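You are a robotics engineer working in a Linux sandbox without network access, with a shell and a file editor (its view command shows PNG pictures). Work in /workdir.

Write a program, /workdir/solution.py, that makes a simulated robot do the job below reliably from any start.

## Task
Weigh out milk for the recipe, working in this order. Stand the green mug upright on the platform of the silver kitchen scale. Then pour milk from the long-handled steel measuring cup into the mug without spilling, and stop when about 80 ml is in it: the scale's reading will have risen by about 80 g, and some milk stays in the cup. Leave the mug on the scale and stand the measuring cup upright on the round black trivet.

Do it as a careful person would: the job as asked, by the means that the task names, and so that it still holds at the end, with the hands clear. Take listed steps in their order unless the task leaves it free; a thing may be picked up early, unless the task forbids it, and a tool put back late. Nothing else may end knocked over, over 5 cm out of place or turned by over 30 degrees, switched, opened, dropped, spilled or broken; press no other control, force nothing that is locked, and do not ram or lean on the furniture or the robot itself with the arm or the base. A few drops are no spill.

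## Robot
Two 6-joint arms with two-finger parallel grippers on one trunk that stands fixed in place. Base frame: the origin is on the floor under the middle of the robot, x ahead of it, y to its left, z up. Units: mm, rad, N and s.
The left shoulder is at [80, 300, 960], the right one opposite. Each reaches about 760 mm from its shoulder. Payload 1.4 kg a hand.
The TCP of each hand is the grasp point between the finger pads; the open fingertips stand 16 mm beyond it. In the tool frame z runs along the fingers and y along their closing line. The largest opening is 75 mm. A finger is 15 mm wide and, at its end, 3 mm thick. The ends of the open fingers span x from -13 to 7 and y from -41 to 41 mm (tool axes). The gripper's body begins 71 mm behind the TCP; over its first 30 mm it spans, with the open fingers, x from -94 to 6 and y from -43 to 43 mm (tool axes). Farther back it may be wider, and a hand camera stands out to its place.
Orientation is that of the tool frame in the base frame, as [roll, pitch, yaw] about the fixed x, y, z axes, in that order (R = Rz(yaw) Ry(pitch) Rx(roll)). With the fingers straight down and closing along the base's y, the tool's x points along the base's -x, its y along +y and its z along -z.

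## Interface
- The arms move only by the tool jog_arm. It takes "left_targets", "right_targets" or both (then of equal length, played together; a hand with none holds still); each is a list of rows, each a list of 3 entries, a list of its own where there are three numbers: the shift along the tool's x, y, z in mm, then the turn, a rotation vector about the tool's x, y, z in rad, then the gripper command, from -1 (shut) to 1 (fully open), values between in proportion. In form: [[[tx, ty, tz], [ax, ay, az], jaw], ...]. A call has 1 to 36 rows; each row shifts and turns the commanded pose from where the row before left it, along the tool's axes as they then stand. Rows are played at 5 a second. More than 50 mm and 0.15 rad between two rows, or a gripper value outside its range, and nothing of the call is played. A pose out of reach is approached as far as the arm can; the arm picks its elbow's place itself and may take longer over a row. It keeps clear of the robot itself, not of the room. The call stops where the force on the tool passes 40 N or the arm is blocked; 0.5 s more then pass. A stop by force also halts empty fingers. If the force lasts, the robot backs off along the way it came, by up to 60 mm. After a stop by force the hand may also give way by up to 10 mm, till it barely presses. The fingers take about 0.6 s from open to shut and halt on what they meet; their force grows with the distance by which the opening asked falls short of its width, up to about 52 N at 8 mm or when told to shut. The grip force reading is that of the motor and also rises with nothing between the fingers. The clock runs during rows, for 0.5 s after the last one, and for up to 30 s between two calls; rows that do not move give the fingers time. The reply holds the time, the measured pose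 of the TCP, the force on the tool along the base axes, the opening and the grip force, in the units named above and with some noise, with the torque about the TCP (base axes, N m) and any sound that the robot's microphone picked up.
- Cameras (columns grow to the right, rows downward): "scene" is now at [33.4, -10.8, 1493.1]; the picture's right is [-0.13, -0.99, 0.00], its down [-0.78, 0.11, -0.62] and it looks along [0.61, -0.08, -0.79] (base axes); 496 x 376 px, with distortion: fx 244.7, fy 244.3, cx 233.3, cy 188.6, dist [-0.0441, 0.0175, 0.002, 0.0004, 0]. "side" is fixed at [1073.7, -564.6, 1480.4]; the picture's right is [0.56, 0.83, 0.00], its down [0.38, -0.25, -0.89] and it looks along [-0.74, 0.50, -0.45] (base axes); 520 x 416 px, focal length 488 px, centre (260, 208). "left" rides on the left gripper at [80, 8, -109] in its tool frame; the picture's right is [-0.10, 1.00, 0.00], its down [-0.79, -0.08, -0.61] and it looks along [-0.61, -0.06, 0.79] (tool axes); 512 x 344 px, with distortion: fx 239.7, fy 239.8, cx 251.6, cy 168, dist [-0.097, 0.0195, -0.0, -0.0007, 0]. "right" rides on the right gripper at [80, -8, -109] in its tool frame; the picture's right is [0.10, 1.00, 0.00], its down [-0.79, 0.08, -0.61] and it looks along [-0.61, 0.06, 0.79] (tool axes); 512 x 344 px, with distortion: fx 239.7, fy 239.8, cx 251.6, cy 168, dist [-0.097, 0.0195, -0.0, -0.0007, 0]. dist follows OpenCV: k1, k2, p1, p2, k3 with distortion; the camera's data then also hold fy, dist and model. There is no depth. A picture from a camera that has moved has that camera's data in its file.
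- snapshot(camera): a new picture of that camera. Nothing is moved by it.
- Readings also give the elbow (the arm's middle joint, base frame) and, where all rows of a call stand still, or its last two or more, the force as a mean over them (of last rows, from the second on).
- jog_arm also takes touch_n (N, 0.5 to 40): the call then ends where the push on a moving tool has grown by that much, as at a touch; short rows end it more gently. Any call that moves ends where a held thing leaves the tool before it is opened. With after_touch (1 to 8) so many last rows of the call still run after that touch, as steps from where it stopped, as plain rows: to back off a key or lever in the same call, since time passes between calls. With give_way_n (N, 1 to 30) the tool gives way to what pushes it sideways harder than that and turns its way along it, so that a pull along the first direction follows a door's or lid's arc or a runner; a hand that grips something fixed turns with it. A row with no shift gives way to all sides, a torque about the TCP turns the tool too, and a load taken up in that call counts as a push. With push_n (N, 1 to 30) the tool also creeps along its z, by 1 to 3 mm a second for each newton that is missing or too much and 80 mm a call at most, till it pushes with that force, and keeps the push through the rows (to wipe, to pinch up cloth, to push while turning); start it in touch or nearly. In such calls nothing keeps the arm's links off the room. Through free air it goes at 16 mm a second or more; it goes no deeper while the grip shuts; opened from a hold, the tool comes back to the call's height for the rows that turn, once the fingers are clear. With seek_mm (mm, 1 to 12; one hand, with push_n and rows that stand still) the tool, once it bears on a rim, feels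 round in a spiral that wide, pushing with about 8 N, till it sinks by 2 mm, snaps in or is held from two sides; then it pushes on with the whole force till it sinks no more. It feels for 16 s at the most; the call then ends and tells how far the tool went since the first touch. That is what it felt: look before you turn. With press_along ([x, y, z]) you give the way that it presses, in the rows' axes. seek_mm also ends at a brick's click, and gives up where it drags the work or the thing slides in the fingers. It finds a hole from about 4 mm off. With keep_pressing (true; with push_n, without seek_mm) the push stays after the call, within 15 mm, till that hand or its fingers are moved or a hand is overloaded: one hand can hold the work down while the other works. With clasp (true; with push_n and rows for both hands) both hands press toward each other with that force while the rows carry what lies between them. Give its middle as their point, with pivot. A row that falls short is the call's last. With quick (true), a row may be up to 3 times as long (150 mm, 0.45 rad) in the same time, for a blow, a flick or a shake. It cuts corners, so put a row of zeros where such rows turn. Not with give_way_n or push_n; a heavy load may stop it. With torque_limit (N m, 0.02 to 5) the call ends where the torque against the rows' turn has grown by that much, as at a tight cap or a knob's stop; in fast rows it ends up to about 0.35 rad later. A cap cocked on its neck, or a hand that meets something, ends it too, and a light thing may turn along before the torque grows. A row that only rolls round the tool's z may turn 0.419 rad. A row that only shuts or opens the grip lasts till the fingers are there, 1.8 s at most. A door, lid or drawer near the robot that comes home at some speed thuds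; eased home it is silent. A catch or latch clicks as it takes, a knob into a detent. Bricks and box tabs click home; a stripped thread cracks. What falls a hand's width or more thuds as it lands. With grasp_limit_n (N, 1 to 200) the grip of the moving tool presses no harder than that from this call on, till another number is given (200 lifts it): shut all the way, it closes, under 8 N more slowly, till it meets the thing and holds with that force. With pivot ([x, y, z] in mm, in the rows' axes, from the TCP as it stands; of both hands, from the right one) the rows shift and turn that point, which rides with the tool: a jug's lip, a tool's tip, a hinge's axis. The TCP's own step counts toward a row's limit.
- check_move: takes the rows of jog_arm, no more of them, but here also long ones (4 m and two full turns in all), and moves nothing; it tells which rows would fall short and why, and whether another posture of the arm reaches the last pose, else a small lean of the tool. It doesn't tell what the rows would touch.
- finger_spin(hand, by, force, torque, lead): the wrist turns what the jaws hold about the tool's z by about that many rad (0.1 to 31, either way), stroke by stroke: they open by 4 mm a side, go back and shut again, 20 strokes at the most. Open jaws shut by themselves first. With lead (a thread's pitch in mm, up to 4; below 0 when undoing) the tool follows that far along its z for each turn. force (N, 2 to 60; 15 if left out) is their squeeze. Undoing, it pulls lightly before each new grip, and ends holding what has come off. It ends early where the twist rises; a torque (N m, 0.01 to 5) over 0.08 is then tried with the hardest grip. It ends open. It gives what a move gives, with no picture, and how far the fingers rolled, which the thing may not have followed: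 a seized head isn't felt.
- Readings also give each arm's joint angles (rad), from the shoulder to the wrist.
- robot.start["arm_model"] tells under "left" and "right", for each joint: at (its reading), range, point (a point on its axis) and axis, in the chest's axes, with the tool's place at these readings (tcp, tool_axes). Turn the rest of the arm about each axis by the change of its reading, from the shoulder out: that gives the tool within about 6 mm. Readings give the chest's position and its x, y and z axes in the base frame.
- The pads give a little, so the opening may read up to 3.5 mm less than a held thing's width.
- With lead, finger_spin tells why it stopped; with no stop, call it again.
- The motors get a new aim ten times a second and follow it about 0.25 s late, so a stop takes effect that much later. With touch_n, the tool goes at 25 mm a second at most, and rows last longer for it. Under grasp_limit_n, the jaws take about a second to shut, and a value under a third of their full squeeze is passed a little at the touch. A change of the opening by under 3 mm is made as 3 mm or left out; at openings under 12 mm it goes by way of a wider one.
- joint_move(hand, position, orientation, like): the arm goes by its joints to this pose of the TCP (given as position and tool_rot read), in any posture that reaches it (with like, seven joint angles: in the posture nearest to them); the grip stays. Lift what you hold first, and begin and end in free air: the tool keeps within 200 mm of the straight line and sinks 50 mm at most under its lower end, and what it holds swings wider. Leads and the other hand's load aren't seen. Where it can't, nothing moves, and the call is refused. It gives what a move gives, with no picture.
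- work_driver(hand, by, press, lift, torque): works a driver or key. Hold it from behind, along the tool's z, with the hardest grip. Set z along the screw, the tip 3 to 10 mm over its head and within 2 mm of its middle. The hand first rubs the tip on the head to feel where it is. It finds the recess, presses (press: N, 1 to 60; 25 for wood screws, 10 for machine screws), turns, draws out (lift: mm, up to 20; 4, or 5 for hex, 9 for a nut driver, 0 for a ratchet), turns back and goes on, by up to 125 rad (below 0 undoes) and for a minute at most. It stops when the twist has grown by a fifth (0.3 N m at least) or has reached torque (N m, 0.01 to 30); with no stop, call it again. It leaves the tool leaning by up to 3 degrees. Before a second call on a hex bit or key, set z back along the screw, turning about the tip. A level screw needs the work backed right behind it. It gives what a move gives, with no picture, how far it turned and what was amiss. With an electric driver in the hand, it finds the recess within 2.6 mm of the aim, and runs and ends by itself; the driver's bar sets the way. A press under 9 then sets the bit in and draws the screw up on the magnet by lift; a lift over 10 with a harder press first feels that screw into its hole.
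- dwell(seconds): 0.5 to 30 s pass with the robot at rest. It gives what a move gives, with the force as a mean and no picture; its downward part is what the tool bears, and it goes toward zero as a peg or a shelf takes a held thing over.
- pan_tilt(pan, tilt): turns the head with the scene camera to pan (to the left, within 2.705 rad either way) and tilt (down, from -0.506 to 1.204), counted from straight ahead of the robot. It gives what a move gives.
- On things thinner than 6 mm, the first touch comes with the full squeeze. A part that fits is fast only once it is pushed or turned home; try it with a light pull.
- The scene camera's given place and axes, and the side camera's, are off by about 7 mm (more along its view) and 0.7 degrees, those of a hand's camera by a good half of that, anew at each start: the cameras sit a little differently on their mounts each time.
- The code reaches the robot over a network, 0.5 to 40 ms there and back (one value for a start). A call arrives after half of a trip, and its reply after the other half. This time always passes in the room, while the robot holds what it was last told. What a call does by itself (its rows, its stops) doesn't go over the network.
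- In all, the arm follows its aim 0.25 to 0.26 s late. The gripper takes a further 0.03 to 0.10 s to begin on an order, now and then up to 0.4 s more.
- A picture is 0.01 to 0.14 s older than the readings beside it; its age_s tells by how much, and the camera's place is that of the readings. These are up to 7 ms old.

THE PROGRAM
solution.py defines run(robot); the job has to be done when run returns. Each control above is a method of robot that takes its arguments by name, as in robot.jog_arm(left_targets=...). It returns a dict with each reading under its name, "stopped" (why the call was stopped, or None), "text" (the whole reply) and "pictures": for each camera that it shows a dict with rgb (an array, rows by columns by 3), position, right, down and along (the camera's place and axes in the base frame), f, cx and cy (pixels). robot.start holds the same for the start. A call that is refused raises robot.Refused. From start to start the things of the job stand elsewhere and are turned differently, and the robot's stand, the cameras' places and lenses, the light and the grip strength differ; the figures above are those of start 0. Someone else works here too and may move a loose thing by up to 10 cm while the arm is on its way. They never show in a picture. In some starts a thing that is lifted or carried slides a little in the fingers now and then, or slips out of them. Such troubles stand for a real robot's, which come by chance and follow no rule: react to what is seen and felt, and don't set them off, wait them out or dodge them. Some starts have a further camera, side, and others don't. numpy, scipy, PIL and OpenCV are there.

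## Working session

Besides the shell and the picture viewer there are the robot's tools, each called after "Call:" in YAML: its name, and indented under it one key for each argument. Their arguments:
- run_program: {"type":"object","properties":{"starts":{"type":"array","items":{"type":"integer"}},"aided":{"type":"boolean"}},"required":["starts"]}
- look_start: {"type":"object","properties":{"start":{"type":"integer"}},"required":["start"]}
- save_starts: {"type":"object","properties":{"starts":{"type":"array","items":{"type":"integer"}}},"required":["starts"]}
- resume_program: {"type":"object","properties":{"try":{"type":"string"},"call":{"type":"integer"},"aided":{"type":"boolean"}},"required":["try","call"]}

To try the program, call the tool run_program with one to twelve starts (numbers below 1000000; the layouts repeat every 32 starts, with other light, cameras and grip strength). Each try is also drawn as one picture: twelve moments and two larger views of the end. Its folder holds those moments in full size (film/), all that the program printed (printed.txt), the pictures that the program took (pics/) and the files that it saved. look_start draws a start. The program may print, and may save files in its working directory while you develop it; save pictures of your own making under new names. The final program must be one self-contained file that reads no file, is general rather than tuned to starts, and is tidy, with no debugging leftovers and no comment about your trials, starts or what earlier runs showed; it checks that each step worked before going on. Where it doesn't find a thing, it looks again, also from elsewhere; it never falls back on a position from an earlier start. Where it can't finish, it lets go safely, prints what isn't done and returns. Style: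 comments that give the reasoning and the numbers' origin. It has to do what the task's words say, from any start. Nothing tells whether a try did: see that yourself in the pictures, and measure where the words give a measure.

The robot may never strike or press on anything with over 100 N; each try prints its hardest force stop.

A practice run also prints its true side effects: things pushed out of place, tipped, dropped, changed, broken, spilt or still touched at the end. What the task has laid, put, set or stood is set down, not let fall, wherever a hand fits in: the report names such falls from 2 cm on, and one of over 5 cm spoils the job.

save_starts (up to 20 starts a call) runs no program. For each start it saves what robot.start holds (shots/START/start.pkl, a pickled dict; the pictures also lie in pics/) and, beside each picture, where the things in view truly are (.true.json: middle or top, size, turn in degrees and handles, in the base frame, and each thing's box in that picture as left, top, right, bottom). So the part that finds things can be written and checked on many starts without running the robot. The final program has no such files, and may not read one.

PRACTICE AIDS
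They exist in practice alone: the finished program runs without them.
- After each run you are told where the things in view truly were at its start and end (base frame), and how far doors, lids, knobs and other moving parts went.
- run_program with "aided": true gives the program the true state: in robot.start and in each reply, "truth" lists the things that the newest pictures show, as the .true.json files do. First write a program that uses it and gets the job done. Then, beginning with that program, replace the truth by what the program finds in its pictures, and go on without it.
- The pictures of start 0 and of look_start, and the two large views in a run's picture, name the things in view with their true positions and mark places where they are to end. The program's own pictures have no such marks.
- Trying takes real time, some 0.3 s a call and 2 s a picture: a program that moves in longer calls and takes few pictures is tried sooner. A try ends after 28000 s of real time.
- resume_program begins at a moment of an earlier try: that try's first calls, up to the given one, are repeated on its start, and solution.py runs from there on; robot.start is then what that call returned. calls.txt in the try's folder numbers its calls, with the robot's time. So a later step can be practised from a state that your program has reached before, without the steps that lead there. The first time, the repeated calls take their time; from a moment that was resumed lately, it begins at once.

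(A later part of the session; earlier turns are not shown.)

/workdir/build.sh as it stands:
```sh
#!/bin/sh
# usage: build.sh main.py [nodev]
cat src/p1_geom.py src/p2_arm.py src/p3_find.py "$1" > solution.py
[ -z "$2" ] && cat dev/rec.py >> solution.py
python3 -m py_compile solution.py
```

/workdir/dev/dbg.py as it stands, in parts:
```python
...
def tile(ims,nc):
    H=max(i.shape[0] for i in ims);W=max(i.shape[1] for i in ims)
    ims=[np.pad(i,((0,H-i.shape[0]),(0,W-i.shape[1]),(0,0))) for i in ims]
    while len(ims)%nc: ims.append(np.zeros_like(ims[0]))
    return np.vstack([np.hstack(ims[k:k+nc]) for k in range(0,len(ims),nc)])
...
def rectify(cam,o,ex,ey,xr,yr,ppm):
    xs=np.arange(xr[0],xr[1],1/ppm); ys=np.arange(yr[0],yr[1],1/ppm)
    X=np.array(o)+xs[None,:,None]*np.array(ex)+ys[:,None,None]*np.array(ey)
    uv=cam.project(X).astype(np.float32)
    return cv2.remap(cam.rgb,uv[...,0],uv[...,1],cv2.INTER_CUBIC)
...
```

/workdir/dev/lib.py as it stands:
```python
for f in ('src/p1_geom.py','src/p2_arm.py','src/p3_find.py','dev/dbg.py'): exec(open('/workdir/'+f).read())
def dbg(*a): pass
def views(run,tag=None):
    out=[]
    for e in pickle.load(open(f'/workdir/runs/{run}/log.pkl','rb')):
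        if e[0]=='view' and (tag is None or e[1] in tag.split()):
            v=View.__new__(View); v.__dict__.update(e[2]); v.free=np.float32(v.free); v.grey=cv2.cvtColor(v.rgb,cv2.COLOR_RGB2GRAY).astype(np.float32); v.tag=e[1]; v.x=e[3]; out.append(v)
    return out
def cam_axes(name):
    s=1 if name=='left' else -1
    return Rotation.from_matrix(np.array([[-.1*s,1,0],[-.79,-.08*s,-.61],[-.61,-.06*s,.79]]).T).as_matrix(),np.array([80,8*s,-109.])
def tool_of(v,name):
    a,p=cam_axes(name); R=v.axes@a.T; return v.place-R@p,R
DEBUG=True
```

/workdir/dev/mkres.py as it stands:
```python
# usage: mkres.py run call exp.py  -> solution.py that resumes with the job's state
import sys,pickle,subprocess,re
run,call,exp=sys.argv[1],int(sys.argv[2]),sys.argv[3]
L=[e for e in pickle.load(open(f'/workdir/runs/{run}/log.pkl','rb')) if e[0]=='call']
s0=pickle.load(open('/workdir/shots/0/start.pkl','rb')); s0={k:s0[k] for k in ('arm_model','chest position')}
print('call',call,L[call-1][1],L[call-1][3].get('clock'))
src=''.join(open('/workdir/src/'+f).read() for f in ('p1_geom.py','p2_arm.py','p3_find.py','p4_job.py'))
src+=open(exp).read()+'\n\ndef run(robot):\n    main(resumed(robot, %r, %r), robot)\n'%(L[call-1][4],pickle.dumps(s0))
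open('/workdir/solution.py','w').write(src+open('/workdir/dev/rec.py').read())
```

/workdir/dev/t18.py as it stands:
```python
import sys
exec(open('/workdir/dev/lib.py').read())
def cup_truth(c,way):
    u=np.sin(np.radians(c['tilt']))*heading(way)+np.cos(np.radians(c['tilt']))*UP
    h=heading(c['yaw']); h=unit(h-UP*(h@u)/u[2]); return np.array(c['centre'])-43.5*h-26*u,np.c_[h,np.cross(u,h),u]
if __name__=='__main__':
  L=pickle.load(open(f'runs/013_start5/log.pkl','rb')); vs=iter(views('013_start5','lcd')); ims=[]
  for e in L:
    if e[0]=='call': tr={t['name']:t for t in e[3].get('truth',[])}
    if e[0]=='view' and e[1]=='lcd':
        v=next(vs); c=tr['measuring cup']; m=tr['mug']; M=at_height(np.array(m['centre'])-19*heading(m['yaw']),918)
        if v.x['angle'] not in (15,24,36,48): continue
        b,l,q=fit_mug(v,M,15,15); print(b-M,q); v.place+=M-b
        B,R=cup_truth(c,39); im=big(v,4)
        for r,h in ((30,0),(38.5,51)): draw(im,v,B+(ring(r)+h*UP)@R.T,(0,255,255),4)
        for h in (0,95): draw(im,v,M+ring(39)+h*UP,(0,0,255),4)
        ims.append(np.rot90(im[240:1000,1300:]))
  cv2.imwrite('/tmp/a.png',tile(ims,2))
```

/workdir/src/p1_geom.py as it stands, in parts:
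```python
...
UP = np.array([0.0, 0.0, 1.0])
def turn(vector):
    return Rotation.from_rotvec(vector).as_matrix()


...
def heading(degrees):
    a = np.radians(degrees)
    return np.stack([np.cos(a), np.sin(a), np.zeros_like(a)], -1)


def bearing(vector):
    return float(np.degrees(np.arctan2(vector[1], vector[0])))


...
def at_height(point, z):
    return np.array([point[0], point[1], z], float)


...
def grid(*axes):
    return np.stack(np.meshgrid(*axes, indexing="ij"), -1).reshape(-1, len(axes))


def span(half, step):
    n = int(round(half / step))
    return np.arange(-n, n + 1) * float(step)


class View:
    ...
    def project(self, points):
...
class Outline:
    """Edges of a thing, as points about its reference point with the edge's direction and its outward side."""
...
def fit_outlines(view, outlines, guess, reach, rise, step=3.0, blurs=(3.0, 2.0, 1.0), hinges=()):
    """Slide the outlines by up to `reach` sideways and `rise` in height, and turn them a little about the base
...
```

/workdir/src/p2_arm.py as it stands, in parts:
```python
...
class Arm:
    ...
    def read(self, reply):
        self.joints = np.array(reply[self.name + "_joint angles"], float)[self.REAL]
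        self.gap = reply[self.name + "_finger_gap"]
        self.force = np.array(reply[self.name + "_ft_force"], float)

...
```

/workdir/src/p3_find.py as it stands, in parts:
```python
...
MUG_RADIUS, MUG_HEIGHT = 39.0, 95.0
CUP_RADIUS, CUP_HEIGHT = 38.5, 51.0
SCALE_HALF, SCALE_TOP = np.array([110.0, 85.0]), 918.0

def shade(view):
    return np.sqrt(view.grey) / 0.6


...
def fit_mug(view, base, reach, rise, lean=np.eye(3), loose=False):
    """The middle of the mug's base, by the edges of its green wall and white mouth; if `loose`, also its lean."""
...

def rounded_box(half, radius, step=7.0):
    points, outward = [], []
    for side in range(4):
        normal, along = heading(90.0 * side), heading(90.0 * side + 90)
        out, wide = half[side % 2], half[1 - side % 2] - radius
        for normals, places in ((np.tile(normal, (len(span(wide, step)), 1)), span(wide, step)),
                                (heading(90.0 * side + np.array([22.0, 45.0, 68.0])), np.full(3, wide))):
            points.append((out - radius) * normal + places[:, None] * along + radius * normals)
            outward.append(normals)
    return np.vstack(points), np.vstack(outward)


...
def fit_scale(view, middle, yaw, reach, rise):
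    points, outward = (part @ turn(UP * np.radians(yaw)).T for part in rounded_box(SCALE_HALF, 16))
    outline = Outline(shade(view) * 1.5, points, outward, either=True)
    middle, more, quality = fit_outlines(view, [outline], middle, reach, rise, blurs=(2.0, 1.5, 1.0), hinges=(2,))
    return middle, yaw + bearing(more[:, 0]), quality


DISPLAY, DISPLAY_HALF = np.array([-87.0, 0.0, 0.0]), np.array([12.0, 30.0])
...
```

```bash
cd /workdir && cat runs/016_start5/dbg.txt runs/017_start7/dbg.txt | cut -c1-70; cat > dev/t19.py <<'E'
import sys
exec(open('/workdir/dev/lib.py').read())
ims=[]
for run in sys.argv[1:]:
  for v in views(run,'lcd'):
    b=cv2.resize(np.rot90(v.rgb[20:220,250:500,::-1]),None,fx=1.0,fy=1.0,interpolation=cv2.INTER_CUBIC); cv2.putText(b,'%.0f'%v.x['angle'],(4,24),0,0.8,(0,255,255),2)
    ims.append(b)
cv2.imwrite('/tmp/a.png',tile(ims,8))
E
python3 dev/t19.py 016_start5 017_start7
```

```text
15 16 heel [-16.  -17.2  23.4] thought [-16.5   1.   21.4] None
20 21 heel [-20.7  -1.8   8.6] thought [-16.6  -0.6   8.7] None
25.0 26 heel [-16.5   0.3   8.2] thought [-16.5   0.5   7.8] None
27.2 28 heel [-17.9   0.9   7.2] thought [-18.8   0.9   6.8] None
29.4 30 heel [-19.4   1.5   7.2] thought [-19.2   2.2   5.8] None
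31.599999999999998 33 heel [-21.4   2.    4.4] thought [-20.9   1.9   
33.8 35 heel [-20.8   2.2   7.7] thought [-21.4   1.6   5.3] None
36.0 37 heel [-23.    0.5   5.9] thought [-21.9   1.3   6.3] None
38.199999999999996 39 heel [-21.7  -0.6   5.2] thought [-23.    1.5   
40.39999999999999 41 heel [-22.9   1.3   2.8] thought [-23.8   1.1   2
42.599999999999994 43 heel [-24.8   1.9   2.3] thought [-24.1   2.1   
44.8 45 heel [-23.7   1.3  12.9] thought [-25.2  -0.1  11.2] None
46.99999999999999 48 heel [-28.2   0.1  10. ] thought [-25.3   0.8   9
49.19999999999999 50 heel [-25.9   0.2  10.9] thought [-27.    0.3  10
51.39999999999999 52 heel [-27.2   0.1   5.8] thought [-27.8   0.2   6
53.599999999999994 54 heel [-28.5   0.4   7.9] thought [-27.9   0.7   
55.79999999999999 56 heel [-27.1   0.9   9.1] thought [-28.5   0.3   8
57.999999999999986 58 heel [-29.1   0.4   8.4] thought [-29.8   0.8   
60.19999999999999 61 heel [-30.5   0.4   9.4] thought [-29.3   0.9   8
45 46 heel [-20.1   1.6  -3.7] thought [-21.9   0.8  -1.9] None
10 11 heel [-12.7   0.6   7.4] thought [-16.5  -0.4  13.4] None
15 15 heel [-3.6 -8.8 28.6] thought [ 0.8  1.1 25. ] None
20 20 heel [1.2 1.  7.8] thought [0.8 0.7 8. ] None
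25.0 25 heel [0.6 1.7 6.4] thought [-0.1  1.8  6. ] None
27.6 28 heel [-2.3  1.4  4.4] thought [-2.7  2.1  4.1] None
30.200000000000003 31 heel [-4.1  1.2  5.4] thought [-3.6  1.1  6.3] N
32.800000000000004 33 heel [-3.5  1.9  9.7] thought [-3.6  1.2  7.9] N
35.400000000000006 36 heel [-3.5  1.8  9.1] thought [-3.6  0.9  8.6] N
38.00000000000001 38 heel [-5.   0.9  7.4] thought [-6.2  1.6  7. ] No
40.60000000000001 40 heel [-5.9  0.7  9.8] thought [-5.2  0.9  9.7] No
43.20000000000001 43 heel [-7.8  2.3  9.8] thought [-8.3  1.1 10.6] No
45.80000000000001 46 heel [-9.2 -0.2 10.7] thought [-7.7  0.9 10.4] No
48.40000000000001 48 heel [-7.7  1.8  8.6] thought [-9.3  1.4  7.5] No
51.000000000000014 51 heel [-9.5  1.2 10.9] thought [-10.6   0.7   9.6
53.600000000000016 54 heel [-12.2   1.1  10.5] thought [-12.1   0.7  1
56.20000000000002 56 heel [-11.3   0.7  13.6] thought [-10.7   1.   11
58.80000000000002 58 heel [-9.8  0.1 11. ] thought [-11.5   0.5  10.6]
61.40000000000002 61 heel [-13.4   0.8  10.1] thought [-13.   -0.1  11
45 45 heel [-4.5  0.2  2.5] thought [-5.9  0.6  4.9] None
10 10 heel [ 2.3 -1.3  8.8] thought [ 1.7 -0.3 16.1] None
```

View /tmp/a.png

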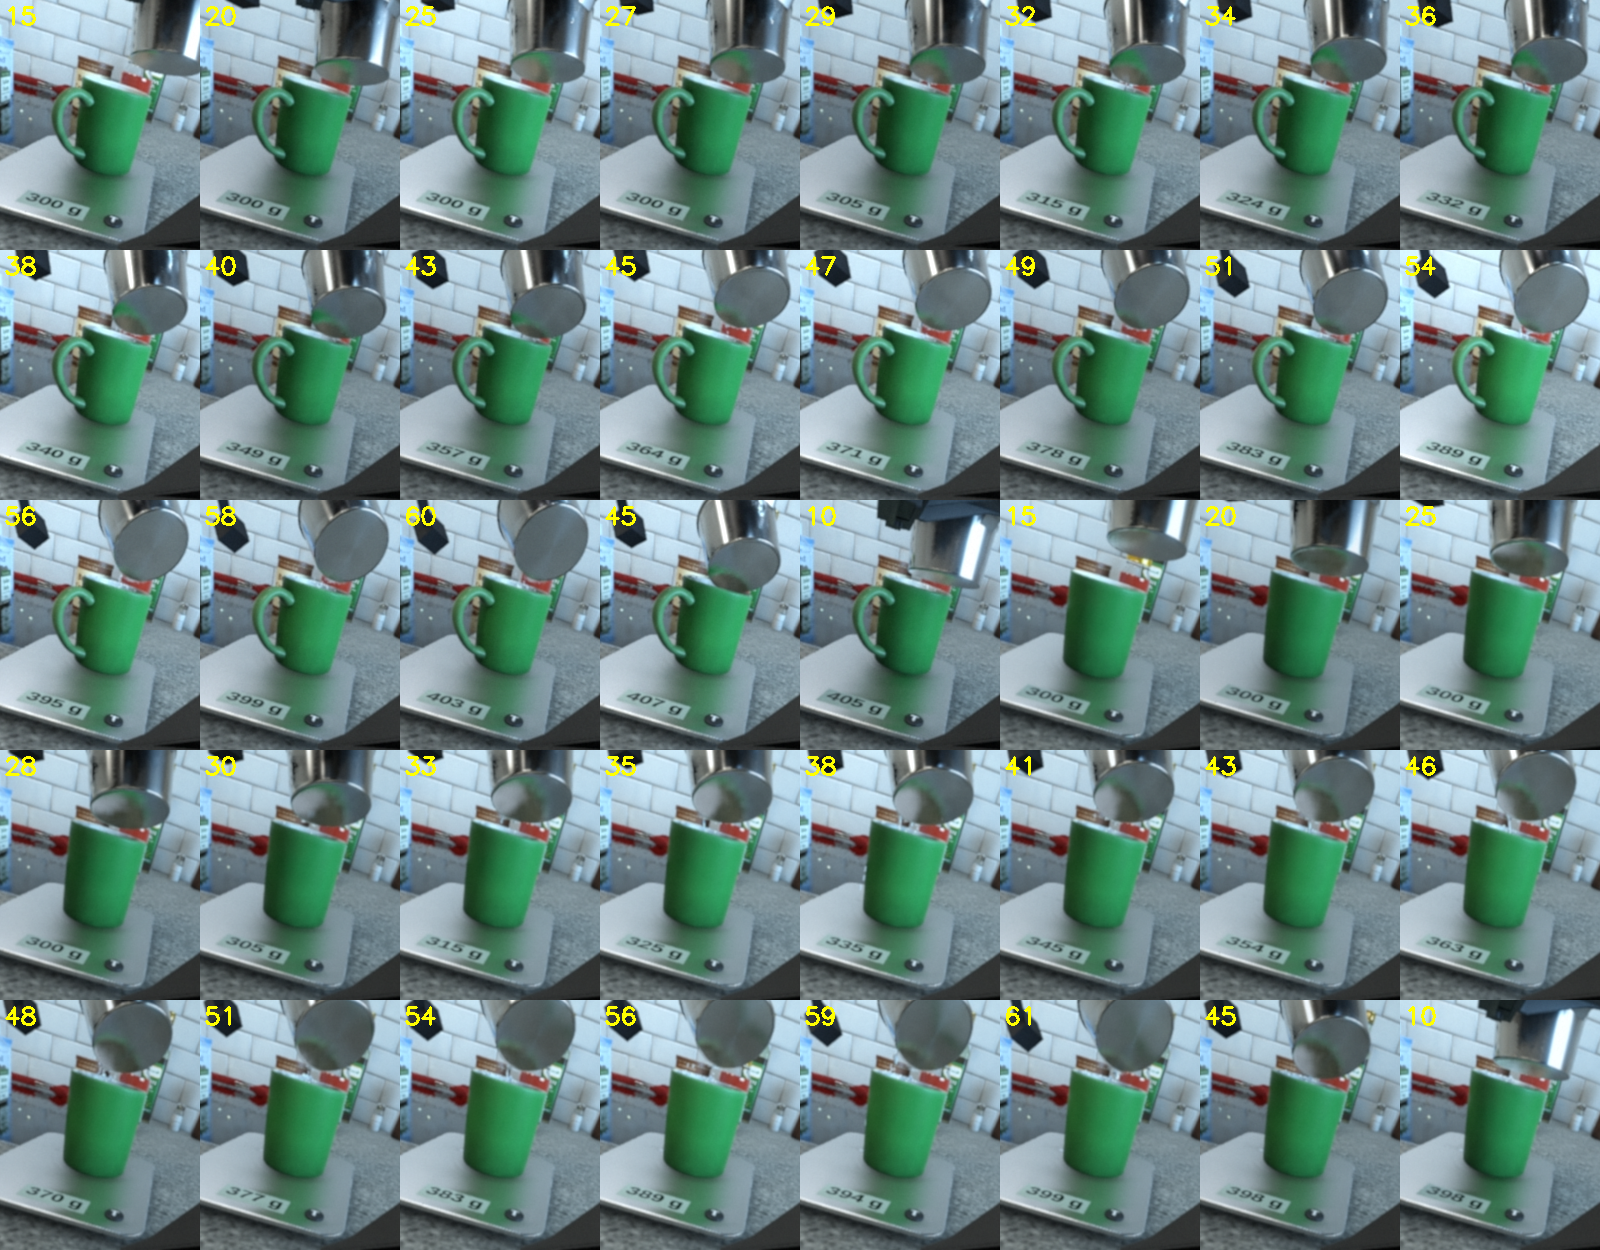

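```bash
cd /workdir && cat > dev/t20.py <<'E'
import sys
exec(open('/workdir/dev/lib.py').read())
ims=[]
for run in sys.argv[1:]:
  for i,v in enumerate(views(run,'lcd')):
    if i==0: m,yaw,q=fit_scale(v,v.x['scale'],v.x['yaw'],6,6); print(m-v.x['scale'],yaw,q,v.place-m-DISPLAY)
    p=rectify(v,m+DISPLAY,[0,-1,0],[-1,0,0],(-36,36),(-18,18),3.0)
    ims.append(p[:,:,::-1])
cv2.imwrite('/tmp/a.png',tile(ims,7))
E
python3 dev/t20.py 015_start5 016_start5 017_start7
```

```text
[ 0.19 -0.54  1.1 ] 0.044061387826383136 0.7470547389088074 [-182.46  -67.72  119.29]
[-1.88 -0.87  1.39] 0.8396115937515519 0.7422714002507887 [-180.59  -67.49  118.89]
[-0.13 -0.13  1.34] 0.30907063932010265 0.7200545875057147 [-185.86  -66.46  113.15]
```

View /tmp/a.png

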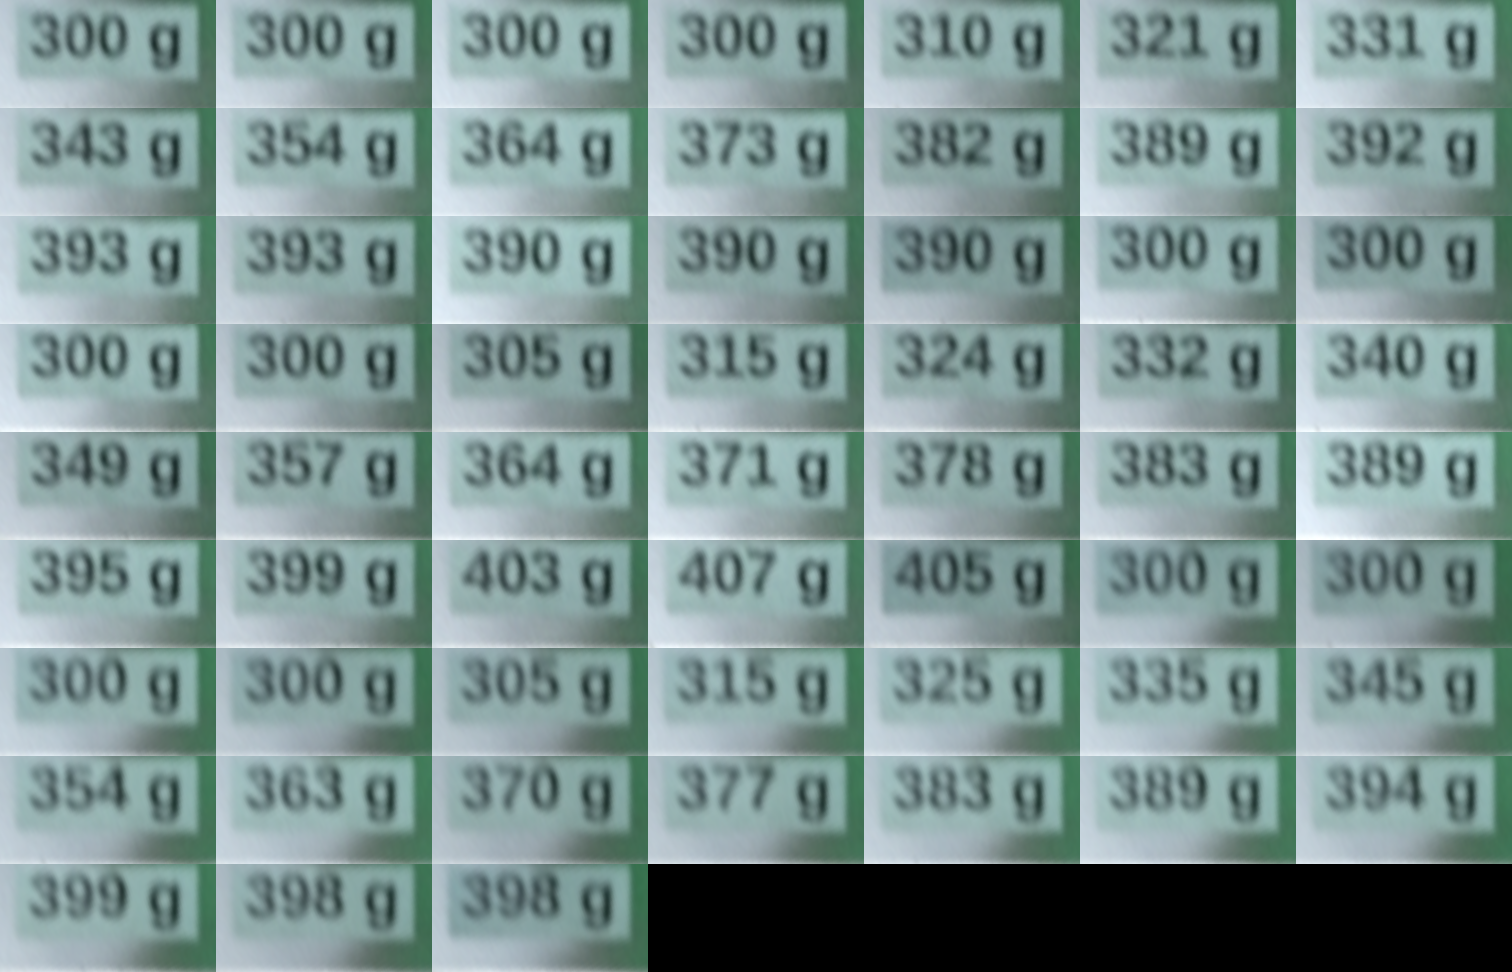

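```bash
cd /workdir && cat > src/p3b_read.py <<'E'


GLYPHS = {
    "0": [[(11, 25), (6, 23), (4.5, 13.5), (6, 4), (11, 2), (16, 4), (17.5, 13.5), (16, 23), (11, 25)]],
    "1": [[(4, 21), (11, 25), (12, 25), (12, 2)], [(4, 2), (19, 2)]],
    "2": [[(4, 20), (6, 24), (11, 25), (16, 24), (17, 19), (14, 14), (7, 8), (4, 2), (18, 2)]],
    "3": [[(4, 21), (7, 24), (11, 25), (16, 23), (17, 19), (14, 15), (10, 14), (15, 13), (18, 8), (16, 3), (11, 2), (6, 3), (4, 6)]],
    "4": [[(15, 2), (15, 25), (13, 25), (3, 8), (20, 8)]],
    "5": [[(17, 25), (6, 25), (5, 14), (11, 16), (16, 14), (18, 9), (16, 4), (11, 2), (6, 3), (4, 6)]],
    "6": [[(17, 22), (12, 25), (7, 23), (4, 14), (6, 5), (11, 2), (16, 4), (18, 9), (16, 14), (11, 16), (5, 12)]],
    "7": [[(4, 25), (18, 25), (12, 14), (9, 2)]],
    "8": [[(11, 14), (6, 16), (5, 21), (8, 25), (14, 25), (17, 21), (16, 16), (11, 14), (5, 11), (4, 6), (8, 2), (14, 2), (18, 6), (17, 11), (11, 14)]],
    "9": [[(5, 5), (10, 2), (15, 4), (18, 13), (16, 22), (11, 25), (6, 23), (4, 18), (6, 13), (11, 11), (17, 15)]],
    "g": [[(18, 19), (18, -2), (16, -6), (11, -7), (6, -5)], [(17, 15), (11, 19), (6, 17), (4, 11), (6, 4), (11, 2), (17, 6)]],
}
TEXT_LEFT, BASELINE, ADVANCE, STROKE = 10.0, 33.0, 21.8, 5.0
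TEXT_SIZE = 116, 44


def glyph(sign, cell):
    fine = np.zeros((4 * TEXT_SIZE[1], 4 * TEXT_SIZE[0]), np.uint8)
    for stroke in GLYPHS[sign]:
        points = np.array(stroke) * [1, -1] + [TEXT_LEFT + cell * ADVANCE, BASELINE]
        cv2.polylines(fine, [np.int32(64 * points)], False, 255, int(4 * STROKE), cv2.LINE_AA, 4)
    return cv2.resize(np.float32(fine) / 255, TEXT_SIZE, interpolation=cv2.INTER_AREA)
E
cat > dev/t21.py <<'E'
import sys
exec(open('/workdir/dev/lib.py').read()); exec(open('/workdir/src/p3b_read.py').read())
LAB={'015_start5':'300 300 300 300 310 321 331 343 354 364 373 382 389 392 393 393 390 390 390','016_start5':'300 300 300 300 305 315 324 332 340 349 357 364 371 378 383 389 395 399 403 407 405','017_start7':'300 300 300 300 305 315 325 335 345 354 363 370 377 383 389 394 399 398 398'}
W,H=TEXT_SIZE; M=20
def patch(v,m):
    uv=grid(np.arange(-M,H+M)-(H-1)/2,np.arange(-M,W+M)-(W-1)/2).reshape(H+2*M,W+2*M,2)/2
    X=m+DISPLAY-np.dstack([uv,0*uv[...,:1]]); at=v.project(X)
    J=np.array([at[H//2+M,W//2+M+1]-at[H//2+M,W//2+M],at[H//2+M+1,W//2+M]-at[H//2+M,W//2+M]]).T
    return cv2.remap(v.grey,np.float32(at),None,cv2.INTER_CUBIC),J
def kern(J,s):
    g=grid(span(12,1),span(12,1))[:,::-1]@J.T; k=np.exp(-.5*(g**2).sum(1)/s**2).reshape(25,25); return np.float32(k/k.sum())
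D=[]
for run,lab in LAB.items():
  for i,(v,l) in enumerate(zip(views(run,'lcd'),lab.split())):
    if i==0: m,yaw,q=fit_scale(v,v.x['scale'],0,6,6)
    p,J=patch(v,m); D.append([run,l,p,J])
def tmpl(l,J,s,G=None): return cv2.filter2D(sum(glyph(c,k) if G is None else G[c,k] for c,k in zip(l+'g',(0,1,2,3.5))),-1,kern(J,s),borderType=cv2.BORDER_CONSTANT)
if __name__=='__main__':
  ims=[]
  for d in D[::3]:
    best=[]
    for s in (.6,.8,1,1.2,1.5):
        t=tmpl(d[1],d[3],s); r=cv2.matchTemplate(-d[2],t,cv2.TM_CCOEFF_NORMED); best.append((r.max(),s,np.unravel_index(r.argmax(),r.shape)))
    q,s,(y,x)=max(best); print(d[:2],round(q,3),s,y-M,x-M)
    p=d[2][y:y+H,x:x+W]; p=(p-p.min())/(p.max()-p.min()); t=tmpl(d[1],d[3],s)
    ims.append(cv2.resize(np.uint8(255*np.dstack([np.vstack([p,1-t/t.max()])]*3)),None,fx=3,fy=3))
  cv2.imwrite('/tmp/a.png',tile(ims,4))
E
python3 dev/t21.py
```

```text
['015_start5', '300'] 0.904 0.8 -13 -4
['015_start5', '300'] 0.902 0.8 -14 -4
['015_start5', '331'] 0.916 1 -13 -3
['015_start5', '364'] 0.9 0.8 -14 -4
['015_start5', '389'] 0.901 0.8 -14 -3
['015_start5', '393'] 0.91 0.8 -14 -3
['015_start5', '390'] 0.902 0.8 -14 -3
['016_start5', '300'] 0.898 0.8 -10 -3
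['016_start5', '315'] 0.907 0.8 -10 -3
['016_start5', '340'] 0.908 0.8 -10 -3
['016_start5', '364'] 0.906 0.8 -9 -3
['016_start5', '383'] 0.901 0.8 -9 -3
['016_start5', '399'] 0.903 0.8 -9 -3
['016_start5', '405'] 0.909 0.8 -10 -3
['017_start7', '300'] 0.886 1 -12 -4
['017_start7', '315'] 0.883 1 -12 -4
['017_start7', '345'] 0.89 1 -12 -3
['017_start7', '370'] 0.873 1 -12 -4
['017_start7', '389'] 0.872 0.8 -12 -4
['017_start7', '398'] 0.886 0.8 -12 -3
```

View /tmp/a.png

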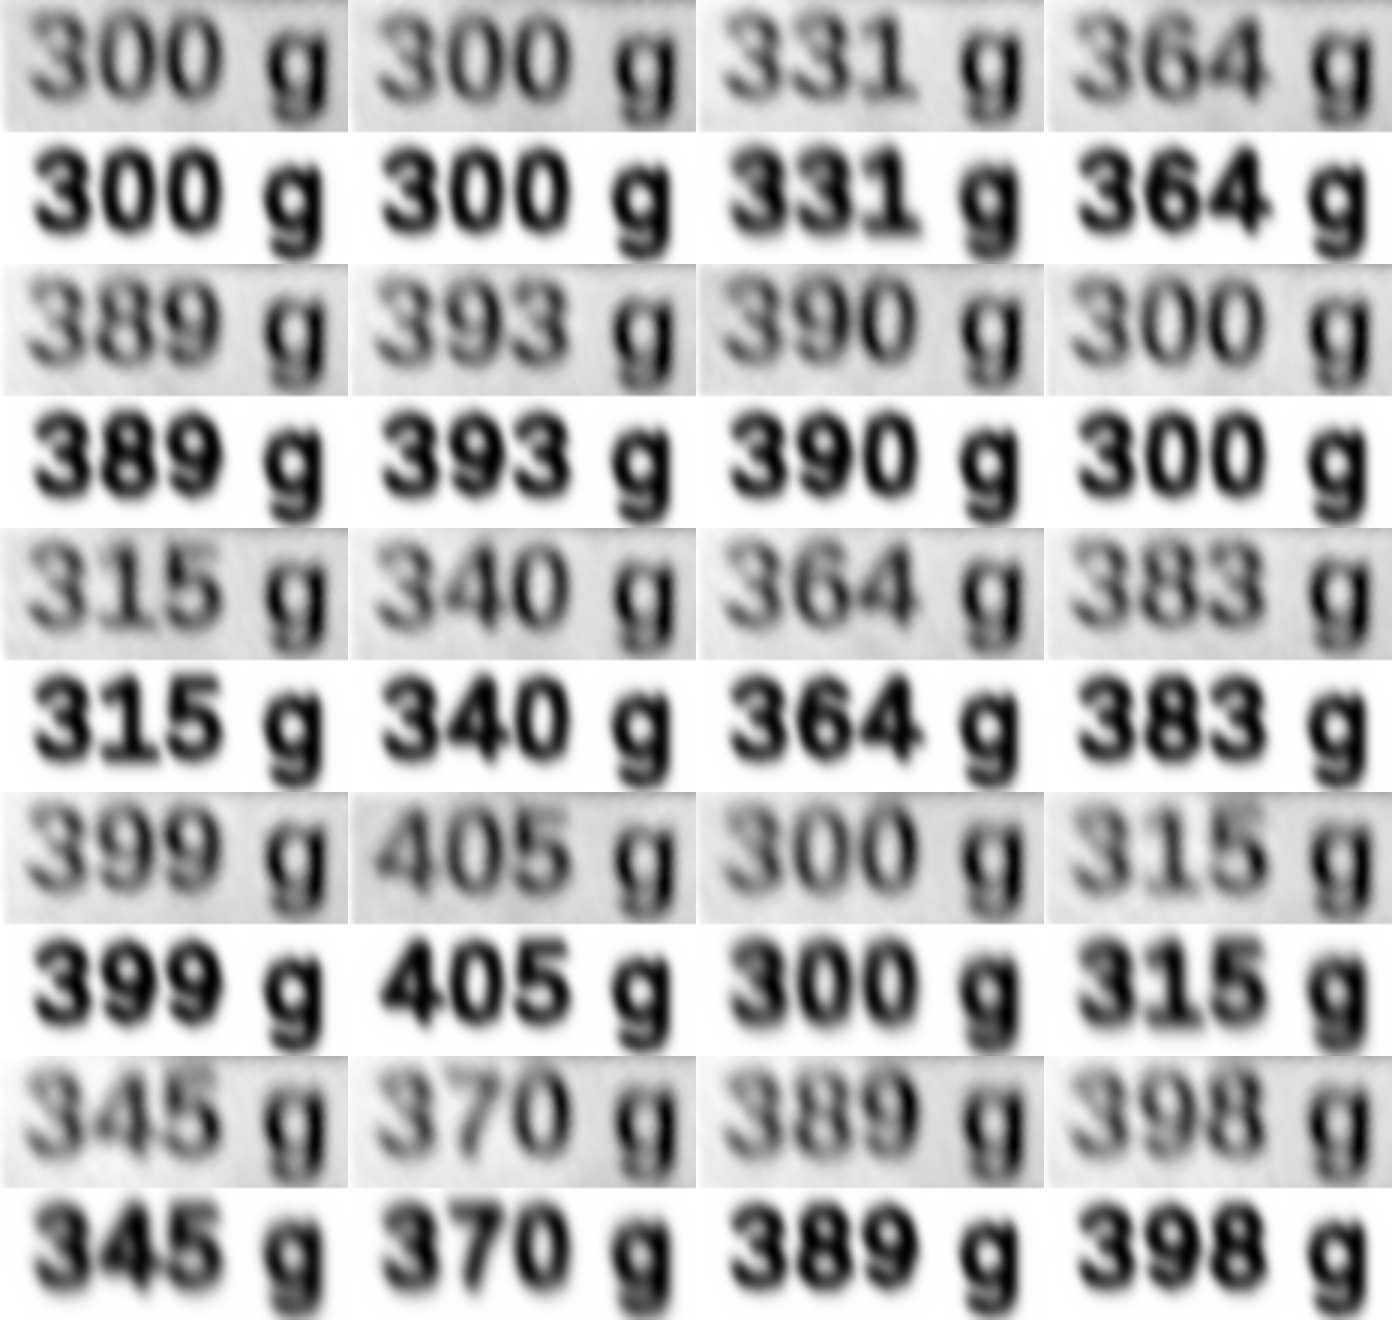

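```bash
cd /workdir && python3 - <<'E'
s=open('src/p3b_read.py').read()
s=s[:s.index('TEXT_LEFT')]+'''CELL, DOT, STROKE = (22, 36), 0.51, 4.25


def glyph(sign, blur):
    fine = np.zeros((4 * CELL[1], 4 * CELL[0]), np.uint8)
    for stroke in GLYPHS[sign]:
        points = np.array(stroke) * [1, -1] + [0, 25 if sign == "g" else 31]
        cv2.polylines(fine, [np.int32(64 * points)], False, 255, int(4 * STROKE), cv2.LINE_AA, 4)
    coarse = cv2.resize(np.float32(fine), CELL, interpolation=cv2.INTER_AREA)
    return cv2.filter2D(coarse, -1, blur, borderType=cv2.BORDER_CONSTANT)


def read_display(view, middle, yaw):
    """How well each number from 0 to 999 matches the display, as a mean correlation of its three digits."""
    down, right = np.meshgrid(span(42, 1), span(72, 1), indexing="ij")
    spots = DISPLAY - DOT * np.dstack([down, right, 0 * down])
    pixels = view.project(middle + spots @ turn(UP * np.radians(yaw)).T)
    ink = -cv2.remap((view.grey / 255) ** GAMMA, np.float32(pixels), None, cv2.INTER_CUBIC)
    around = pixels[30:55, 60:85] - pixels[42, 72]
    blur = np.exp(-0.5 * np.sum(around ** 2, -1) / SIGMA ** 2)
    match = {sign: cv2.matchTemplate(ink, glyph(sign, blur / blur.sum()), cv2.TM_CCOEFF_NORMED) for sign in GLYPHS}
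    digits = np.array([cv2.dilate(match[str(digit)], np.ones((SLACK, SLACK))) for digit in range(10)])
    best, unit_at = digits.max(0), 7 * CELL[0] // 2
    text = match["g"][6:, unit_at:] + sum(best[:-6, k * CELL[0]:k * CELL[0] - unit_at] for k in range(3))
    row, column = np.unravel_index(text.argmax(), text.shape)
    hundreds, tens, ones = (digits[:, row, column + k * CELL[0]] for k in range(3))
    return (hundreds[:, None, None] + tens[:, None] + ones).ravel() / 3
GAMMA, SIGMA, SLACK = 1.5, 0.85, 3
'''
open('src/p3b_read.py','w').write(s)
E
cat > dev/t22.py <<'E'
import sys,time
exec(open('/workdir/dev/lib.py').read()); exec(open('/workdir/src/p3b_read.py').read())
exec(open('/workdir/dev/labels.py').read())
D=[]
for run,lab in LAB.items():
  for i,(v,l) in enumerate(zip(views(run,'lcd'),lab.split())):
    if i==0: m,yaw,q=fit_scale(v,v.x['scale'],0,6,6)
    D.append((run,int(l),v,m))
def ev(show=False):
    r=[]
    for run,l,v,m in D:
        s=read_display(v,m,0); t=s[l]; s[l]=-1; r.append((t,t-s.max()))
        if show and t-s.max()<0.01: print(run,l,s.argmax(),round(t,3),round(t-s.max(),3))
    r=np.array(r); return np.round([r[:,0].mean(),r[:,0].min(),r[:,1].mean(),r[:,1].min(),(r[:,1]<0).sum()],4).tolist()
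if __name__=='__main__':
  t=time.time(); print(ev(True),(time.time()-t)/len(D))
  for name,vals in (('GAMMA',(1,2.2)),('SIGMA',(.65,.75,1,1.15)),('STROKE',(3,3.5,5)),('DOT',(.5,.52,.53)),('SLACK',(1,))):
    old=globals()[name]
    for x in vals: globals()[name]=x; print(name,x,ev())
    globals()[name]=old
E
cat > dev/labels.py <<'E'
LAB={'015_start5':'300 300 300 300 310 321 331 343 354 364 373 382 389 392 393 393 390 390 390','016_start5':'300 300 300 300 305 315 324 332 340 349 357 364 371 378 383 389 395 399 403 407 405','017_start7':'300 300 300 300 305 315 325 335 345 354 363 370 377 383 389 394 399 398 398'}
E
python3 dev/t22.py
```

```text
[0.9471, 0.9268, 0.0446, 0.0157, 0.0] 0.009565422090433411
GAMMA 1 [0.9444, 0.9254, 0.0447, 0.0151, 0.0]
GAMMA 2.2 [0.9461, 0.9258, 0.044, 0.0138, 0.0]
SIGMA 0.65 [0.936, 0.9157, 0.0437, 0.0172, 0.0]
SIGMA 0.75 [0.9442, 0.9244, 0.0447, 0.0167, 0.0]
SIGMA 1 [0.9419, 0.9207, 0.0422, 0.0097, 0.0]
SIGMA 1.15 [0.9274, 0.8998, 0.0374, 0.002, 0.0]
STROKE 3 [0.9392, 0.9154, 0.0466, 0.0199, 0.0]
STROKE 3.5 [0.9434, 0.921, 0.0462, 0.0183, 0.0]
STROKE 5 [0.9468, 0.9297, 0.0431, 0.0129, 0.0]
DOT 0.5 [0.9318, 0.9115, 0.0429, 0.0121, 0.0]
DOT 0.52 [0.9536, 0.9379, 0.0432, 0.0177, 0.0]
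DOT 0.53 [0.9407, 0.913, 0.0411, 0.0188, 0.0]
SLACK 1 [0.9425, 0.926, 0.0459, 0.0157, 0.0]
```

```bash
cd /workdir && python3 - <<'E'
s=open('src/p3b_read.py').read()
s=s.replace("(22, 36), 0.51, 4.25","(22, 36), 0.52, 3.5").replace("GAMMA, SIGMA, SLACK = 1.5, 0.85, 3","GAMMA, SIGMA, SLACK = 1.5, 0.8, 3")
open('src/p3b_read.py','w').write(s)
s=open('src/p3_find.py').read()
s=s.replace('''def rounded_box(''','''def fit_held_cup(view, base, lean, reach):
    """The middle of the cup's base, seen from below: by the edge of the base and the two sides."""
    light, up, eye = shade(view), lean @ UP, (view.place - base) @ lean
    edge = np.degrees(np.arccos(CUP_FOOT / np.hypot(*eye[:2])))
    circle, sides = (heading(angles) @ lean.T for angles in (
        np.arange(0.0, 360, 6), bearing(eye) + np.repeat([-edge, edge], 14)))
    levels = np.tile(np.linspace(5, 42, 14), 2)[:, None]
    outlines = [Outline(light, CUP_FOOT * circle, circle, np.cross(up, circle), either=True),
                Outline(light, (CUP_FOOT + TAPER * levels) * sides + levels * up, sides, up, either=True)]
    return fit_outlines(view, outlines, base, reach, reach, step=min(3.0, reach / 4), blurs=(2.0, 1.4, 1.0))


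def rounded_box(''',1).replace("CUP_RADIUS, CUP_HEIGHT = 38.5, 51.0","CUP_RADIUS, CUP_HEIGHT = 38.5, 51.0\nCUP_FOOT, TAPER = 36.0, 0.02")
open('src/p3_find.py','w').write(s)
E
sed -i 's#p3_find.py "\$1"#p3_find.py src/p3b_read.py "$1"#' build.sh; sed -i "s#'p3_find.py','p4_job.py'#'p3_find.py','p3b_read.py','p4_job.py'#" dev/mkres.py; sed -i "s#'src/p3_find.py','dev/dbg.py'#'src/p3_find.py','src/p3b_read.py','dev/dbg.py'#" dev/lib.py
cat > dev/t23.py <<'E'
import sys,time
exec(open('dev/t18.py').read().split("if __name__")[0])
def cases(run,way):
  L=pickle.load(open(f'runs/{run}/log.pkl','rb')); vs=iter(views(run,'lcd')); out=[]
  for e in L:
    if e[0]=='call': tr={t['name']:t for t in e[3].get('truth',[])}
    if e[0]=='view' and e[1]=='lcd':
        v=next(vs); c=tr['measuring cup']; m=tr['mug']; M=at_height(np.array(m['centre'])-19*heading(m['yaw']),918)
        if c['tilt']>8: out.append((v,M,*cup_truth(c,way),c['tilt']))
  return out
rng=np.random.default_rng(0)
for run,way in (('013_start5',39),('015_start5',39),('016_start5',39),('017_start7',41)):
    C=cases(run,way); v,M=C[0][:2]; mm=[fit_mug(c[0],M,9,9) for c in C[:3]]; dm=np.mean([m[0]-M for m in mm],0); print(run,'mug',[(m[0]-M).round(1) for m in mm],mm[0][2]); 
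    sc,yaw,q=fit_scale(v,v.x['scale'],0,6,6); print(' scale',sc-[570,-100 if '5'==run[-1] else -50,918])
    for v,M,B,R,t in C[::2]:
        t0=time.time(); b,_,q=fit_held_cup(v,B+rng.uniform(-15,15,3),R,24); print('  ',t,b-B,b-B-dm,'%.2f %.2f'%(q,time.time()-t0))
E
python3 dev/t23.py
```

```text
013_start5 mug [array([7.5, 3.5, 1.9]), array([6.2, 3.2, 2.1]), array([6.1, 3.2, 2.2])] 0.7558636597430228
 scale [-0.33  2.26 -0.18]
   10 [5.49 2.33 2.41] [-1.12 -0.95  0.35] 0.69 0.11
   16 [8.57 0.89 2.6 ] [ 1.96 -2.39  0.55] 0.67 0.10
   22 [11.43  0.92  3.28] [ 4.81 -2.36  1.23] 0.73 0.12
   27 [14.29 -0.12  3.05] [ 7.68 -3.4   0.99] 0.74 0.11
   33 [-0.92  1.62  2.9 ] [-7.53 -1.66  0.84] 0.77 0.11
   39 [0.34 1.78 3.39] [-6.27 -1.51  1.34] 0.79 0.12
   45 [6.06 2.22 3.11] [-0.56 -1.06  1.06] 0.74 0.11
   51 [0.44 1.65 2.75] [-6.18 -1.64  0.7 ] 0.83 0.12
015_start5 mug [array([10.6,  2.6,  2.9]), array([9.6, 2.5, 3.5]), array([9.6, 2.2, 3.3])] 0.7565957916659748
 scale [1.38 0.76 1.29]
   16 [5.74 1.34 3.9 ] [-4.2  -1.07  0.63] 0.68 0.12
   25 [7.24 2.36 4.12] [-2.7  -0.06  0.85] 0.63 0.11
   31 [17.13  1.26  3.49] [ 7.2  -1.16  0.22] 0.67 0.10
   36 [2.86 0.93 3.78] [-7.07 -1.49  0.51] 0.73 0.10
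   43 [4.66 1.79 4.07] [-5.28 -0.62  0.8 ] 0.72 0.09
   48 [4.77 1.02 3.56] [-5.17 -1.4   0.29] 0.74 0.10
   54 [5.95 1.21 4.14] [-3.98 -1.21  0.87] 0.80 0.10
   54 [5.66 1.41 4.12] [-4.27 -1.01  0.85] 0.80 0.10
   46 [4.85 1.98 4.88] [-5.08 -0.43  1.61] 0.71 0.09
016_start5 mug [array([10.4,  2.5,  2.9]), array([10.1,  2.2,  2.8]), array([9.7, 1.9, 2.9])] 0.7532837531565104
 scale [3.46 0.83 0.98]
   16 [10.24  0.38  3.21] [ 0.16 -1.83  0.34] 0.68 0.10
   26 [6.91 1.78 3.25] [-3.18 -0.43  0.37] 0.64 0.09
   30 [1.67 1.43 4.  ] [-8.42 -0.78  1.12] 0.64 0.09
   35 [6.49 0.85 4.37] [-3.59 -1.36  1.49] 0.71 0.09
   39 [4.78 1.31 4.39] [-5.31 -0.9   1.51] 0.73 0.09
   43 [3.86 1.37 3.86] [-6.23 -0.84  0.98] 0.71 0.09
   48 [5.34 2.04 4.32] [-4.75 -0.17  1.44] 0.71 0.09
   52 [0.71 2.25 3.46] [-9.37  0.04  0.58] 0.71 0.09
   56 [-4.01  0.7   2.72] [-14.1   -1.51  -0.16] 0.64 0.09
   61 [1.29 2.18 3.82] [-8.8  -0.04  0.94] 0.64 0.10
   11 [9.41 1.4  2.19] [-0.68 -0.81 -0.69] 0.62 0.11
017_start7 mug [array([ 3.5, -1.6,  3.5]), array([ 3.4, -1.9,  3.7]), array([ 2.7, -1.9,  3.8])] 0.8684032981873328
 scale [-5.28 -2.5   1.33]
   15 [-3.06 -1.92  3.52] [-6.26 -0.1  -0.13] 0.65 0.09
   25 [ 5.44 -1.52  4.27] [2.24 0.3  0.62] 0.70 0.13
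   31 [-3.64 -0.72  5.86] [-6.84  1.1   2.21] 0.64 0.11
   36 [-3.77 -2.15  4.34] [-6.97 -0.33  0.69] 0.67 0.11
   40 [-6.77 -2.05  4.18] [-9.96 -0.23  0.53] 0.65 0.10
   46 [-5.84 -1.08  5.28] [-9.04  0.74  1.63] 0.67 0.10
   51 [-4.53 -1.67  4.73] [-7.73  0.15  1.08] 0.70 0.10
   56 [-4.3  -1.06  4.7 ] [-7.5   0.76  1.05] 0.75 0.09
   61 [-5.12 -2.01  5.22] [-8.32 -0.19  1.57] 0.69 0.10
   10 [ 0.14 -2.86  3.28] [-3.06 -1.04 -0.37] 0.60 0.10
```

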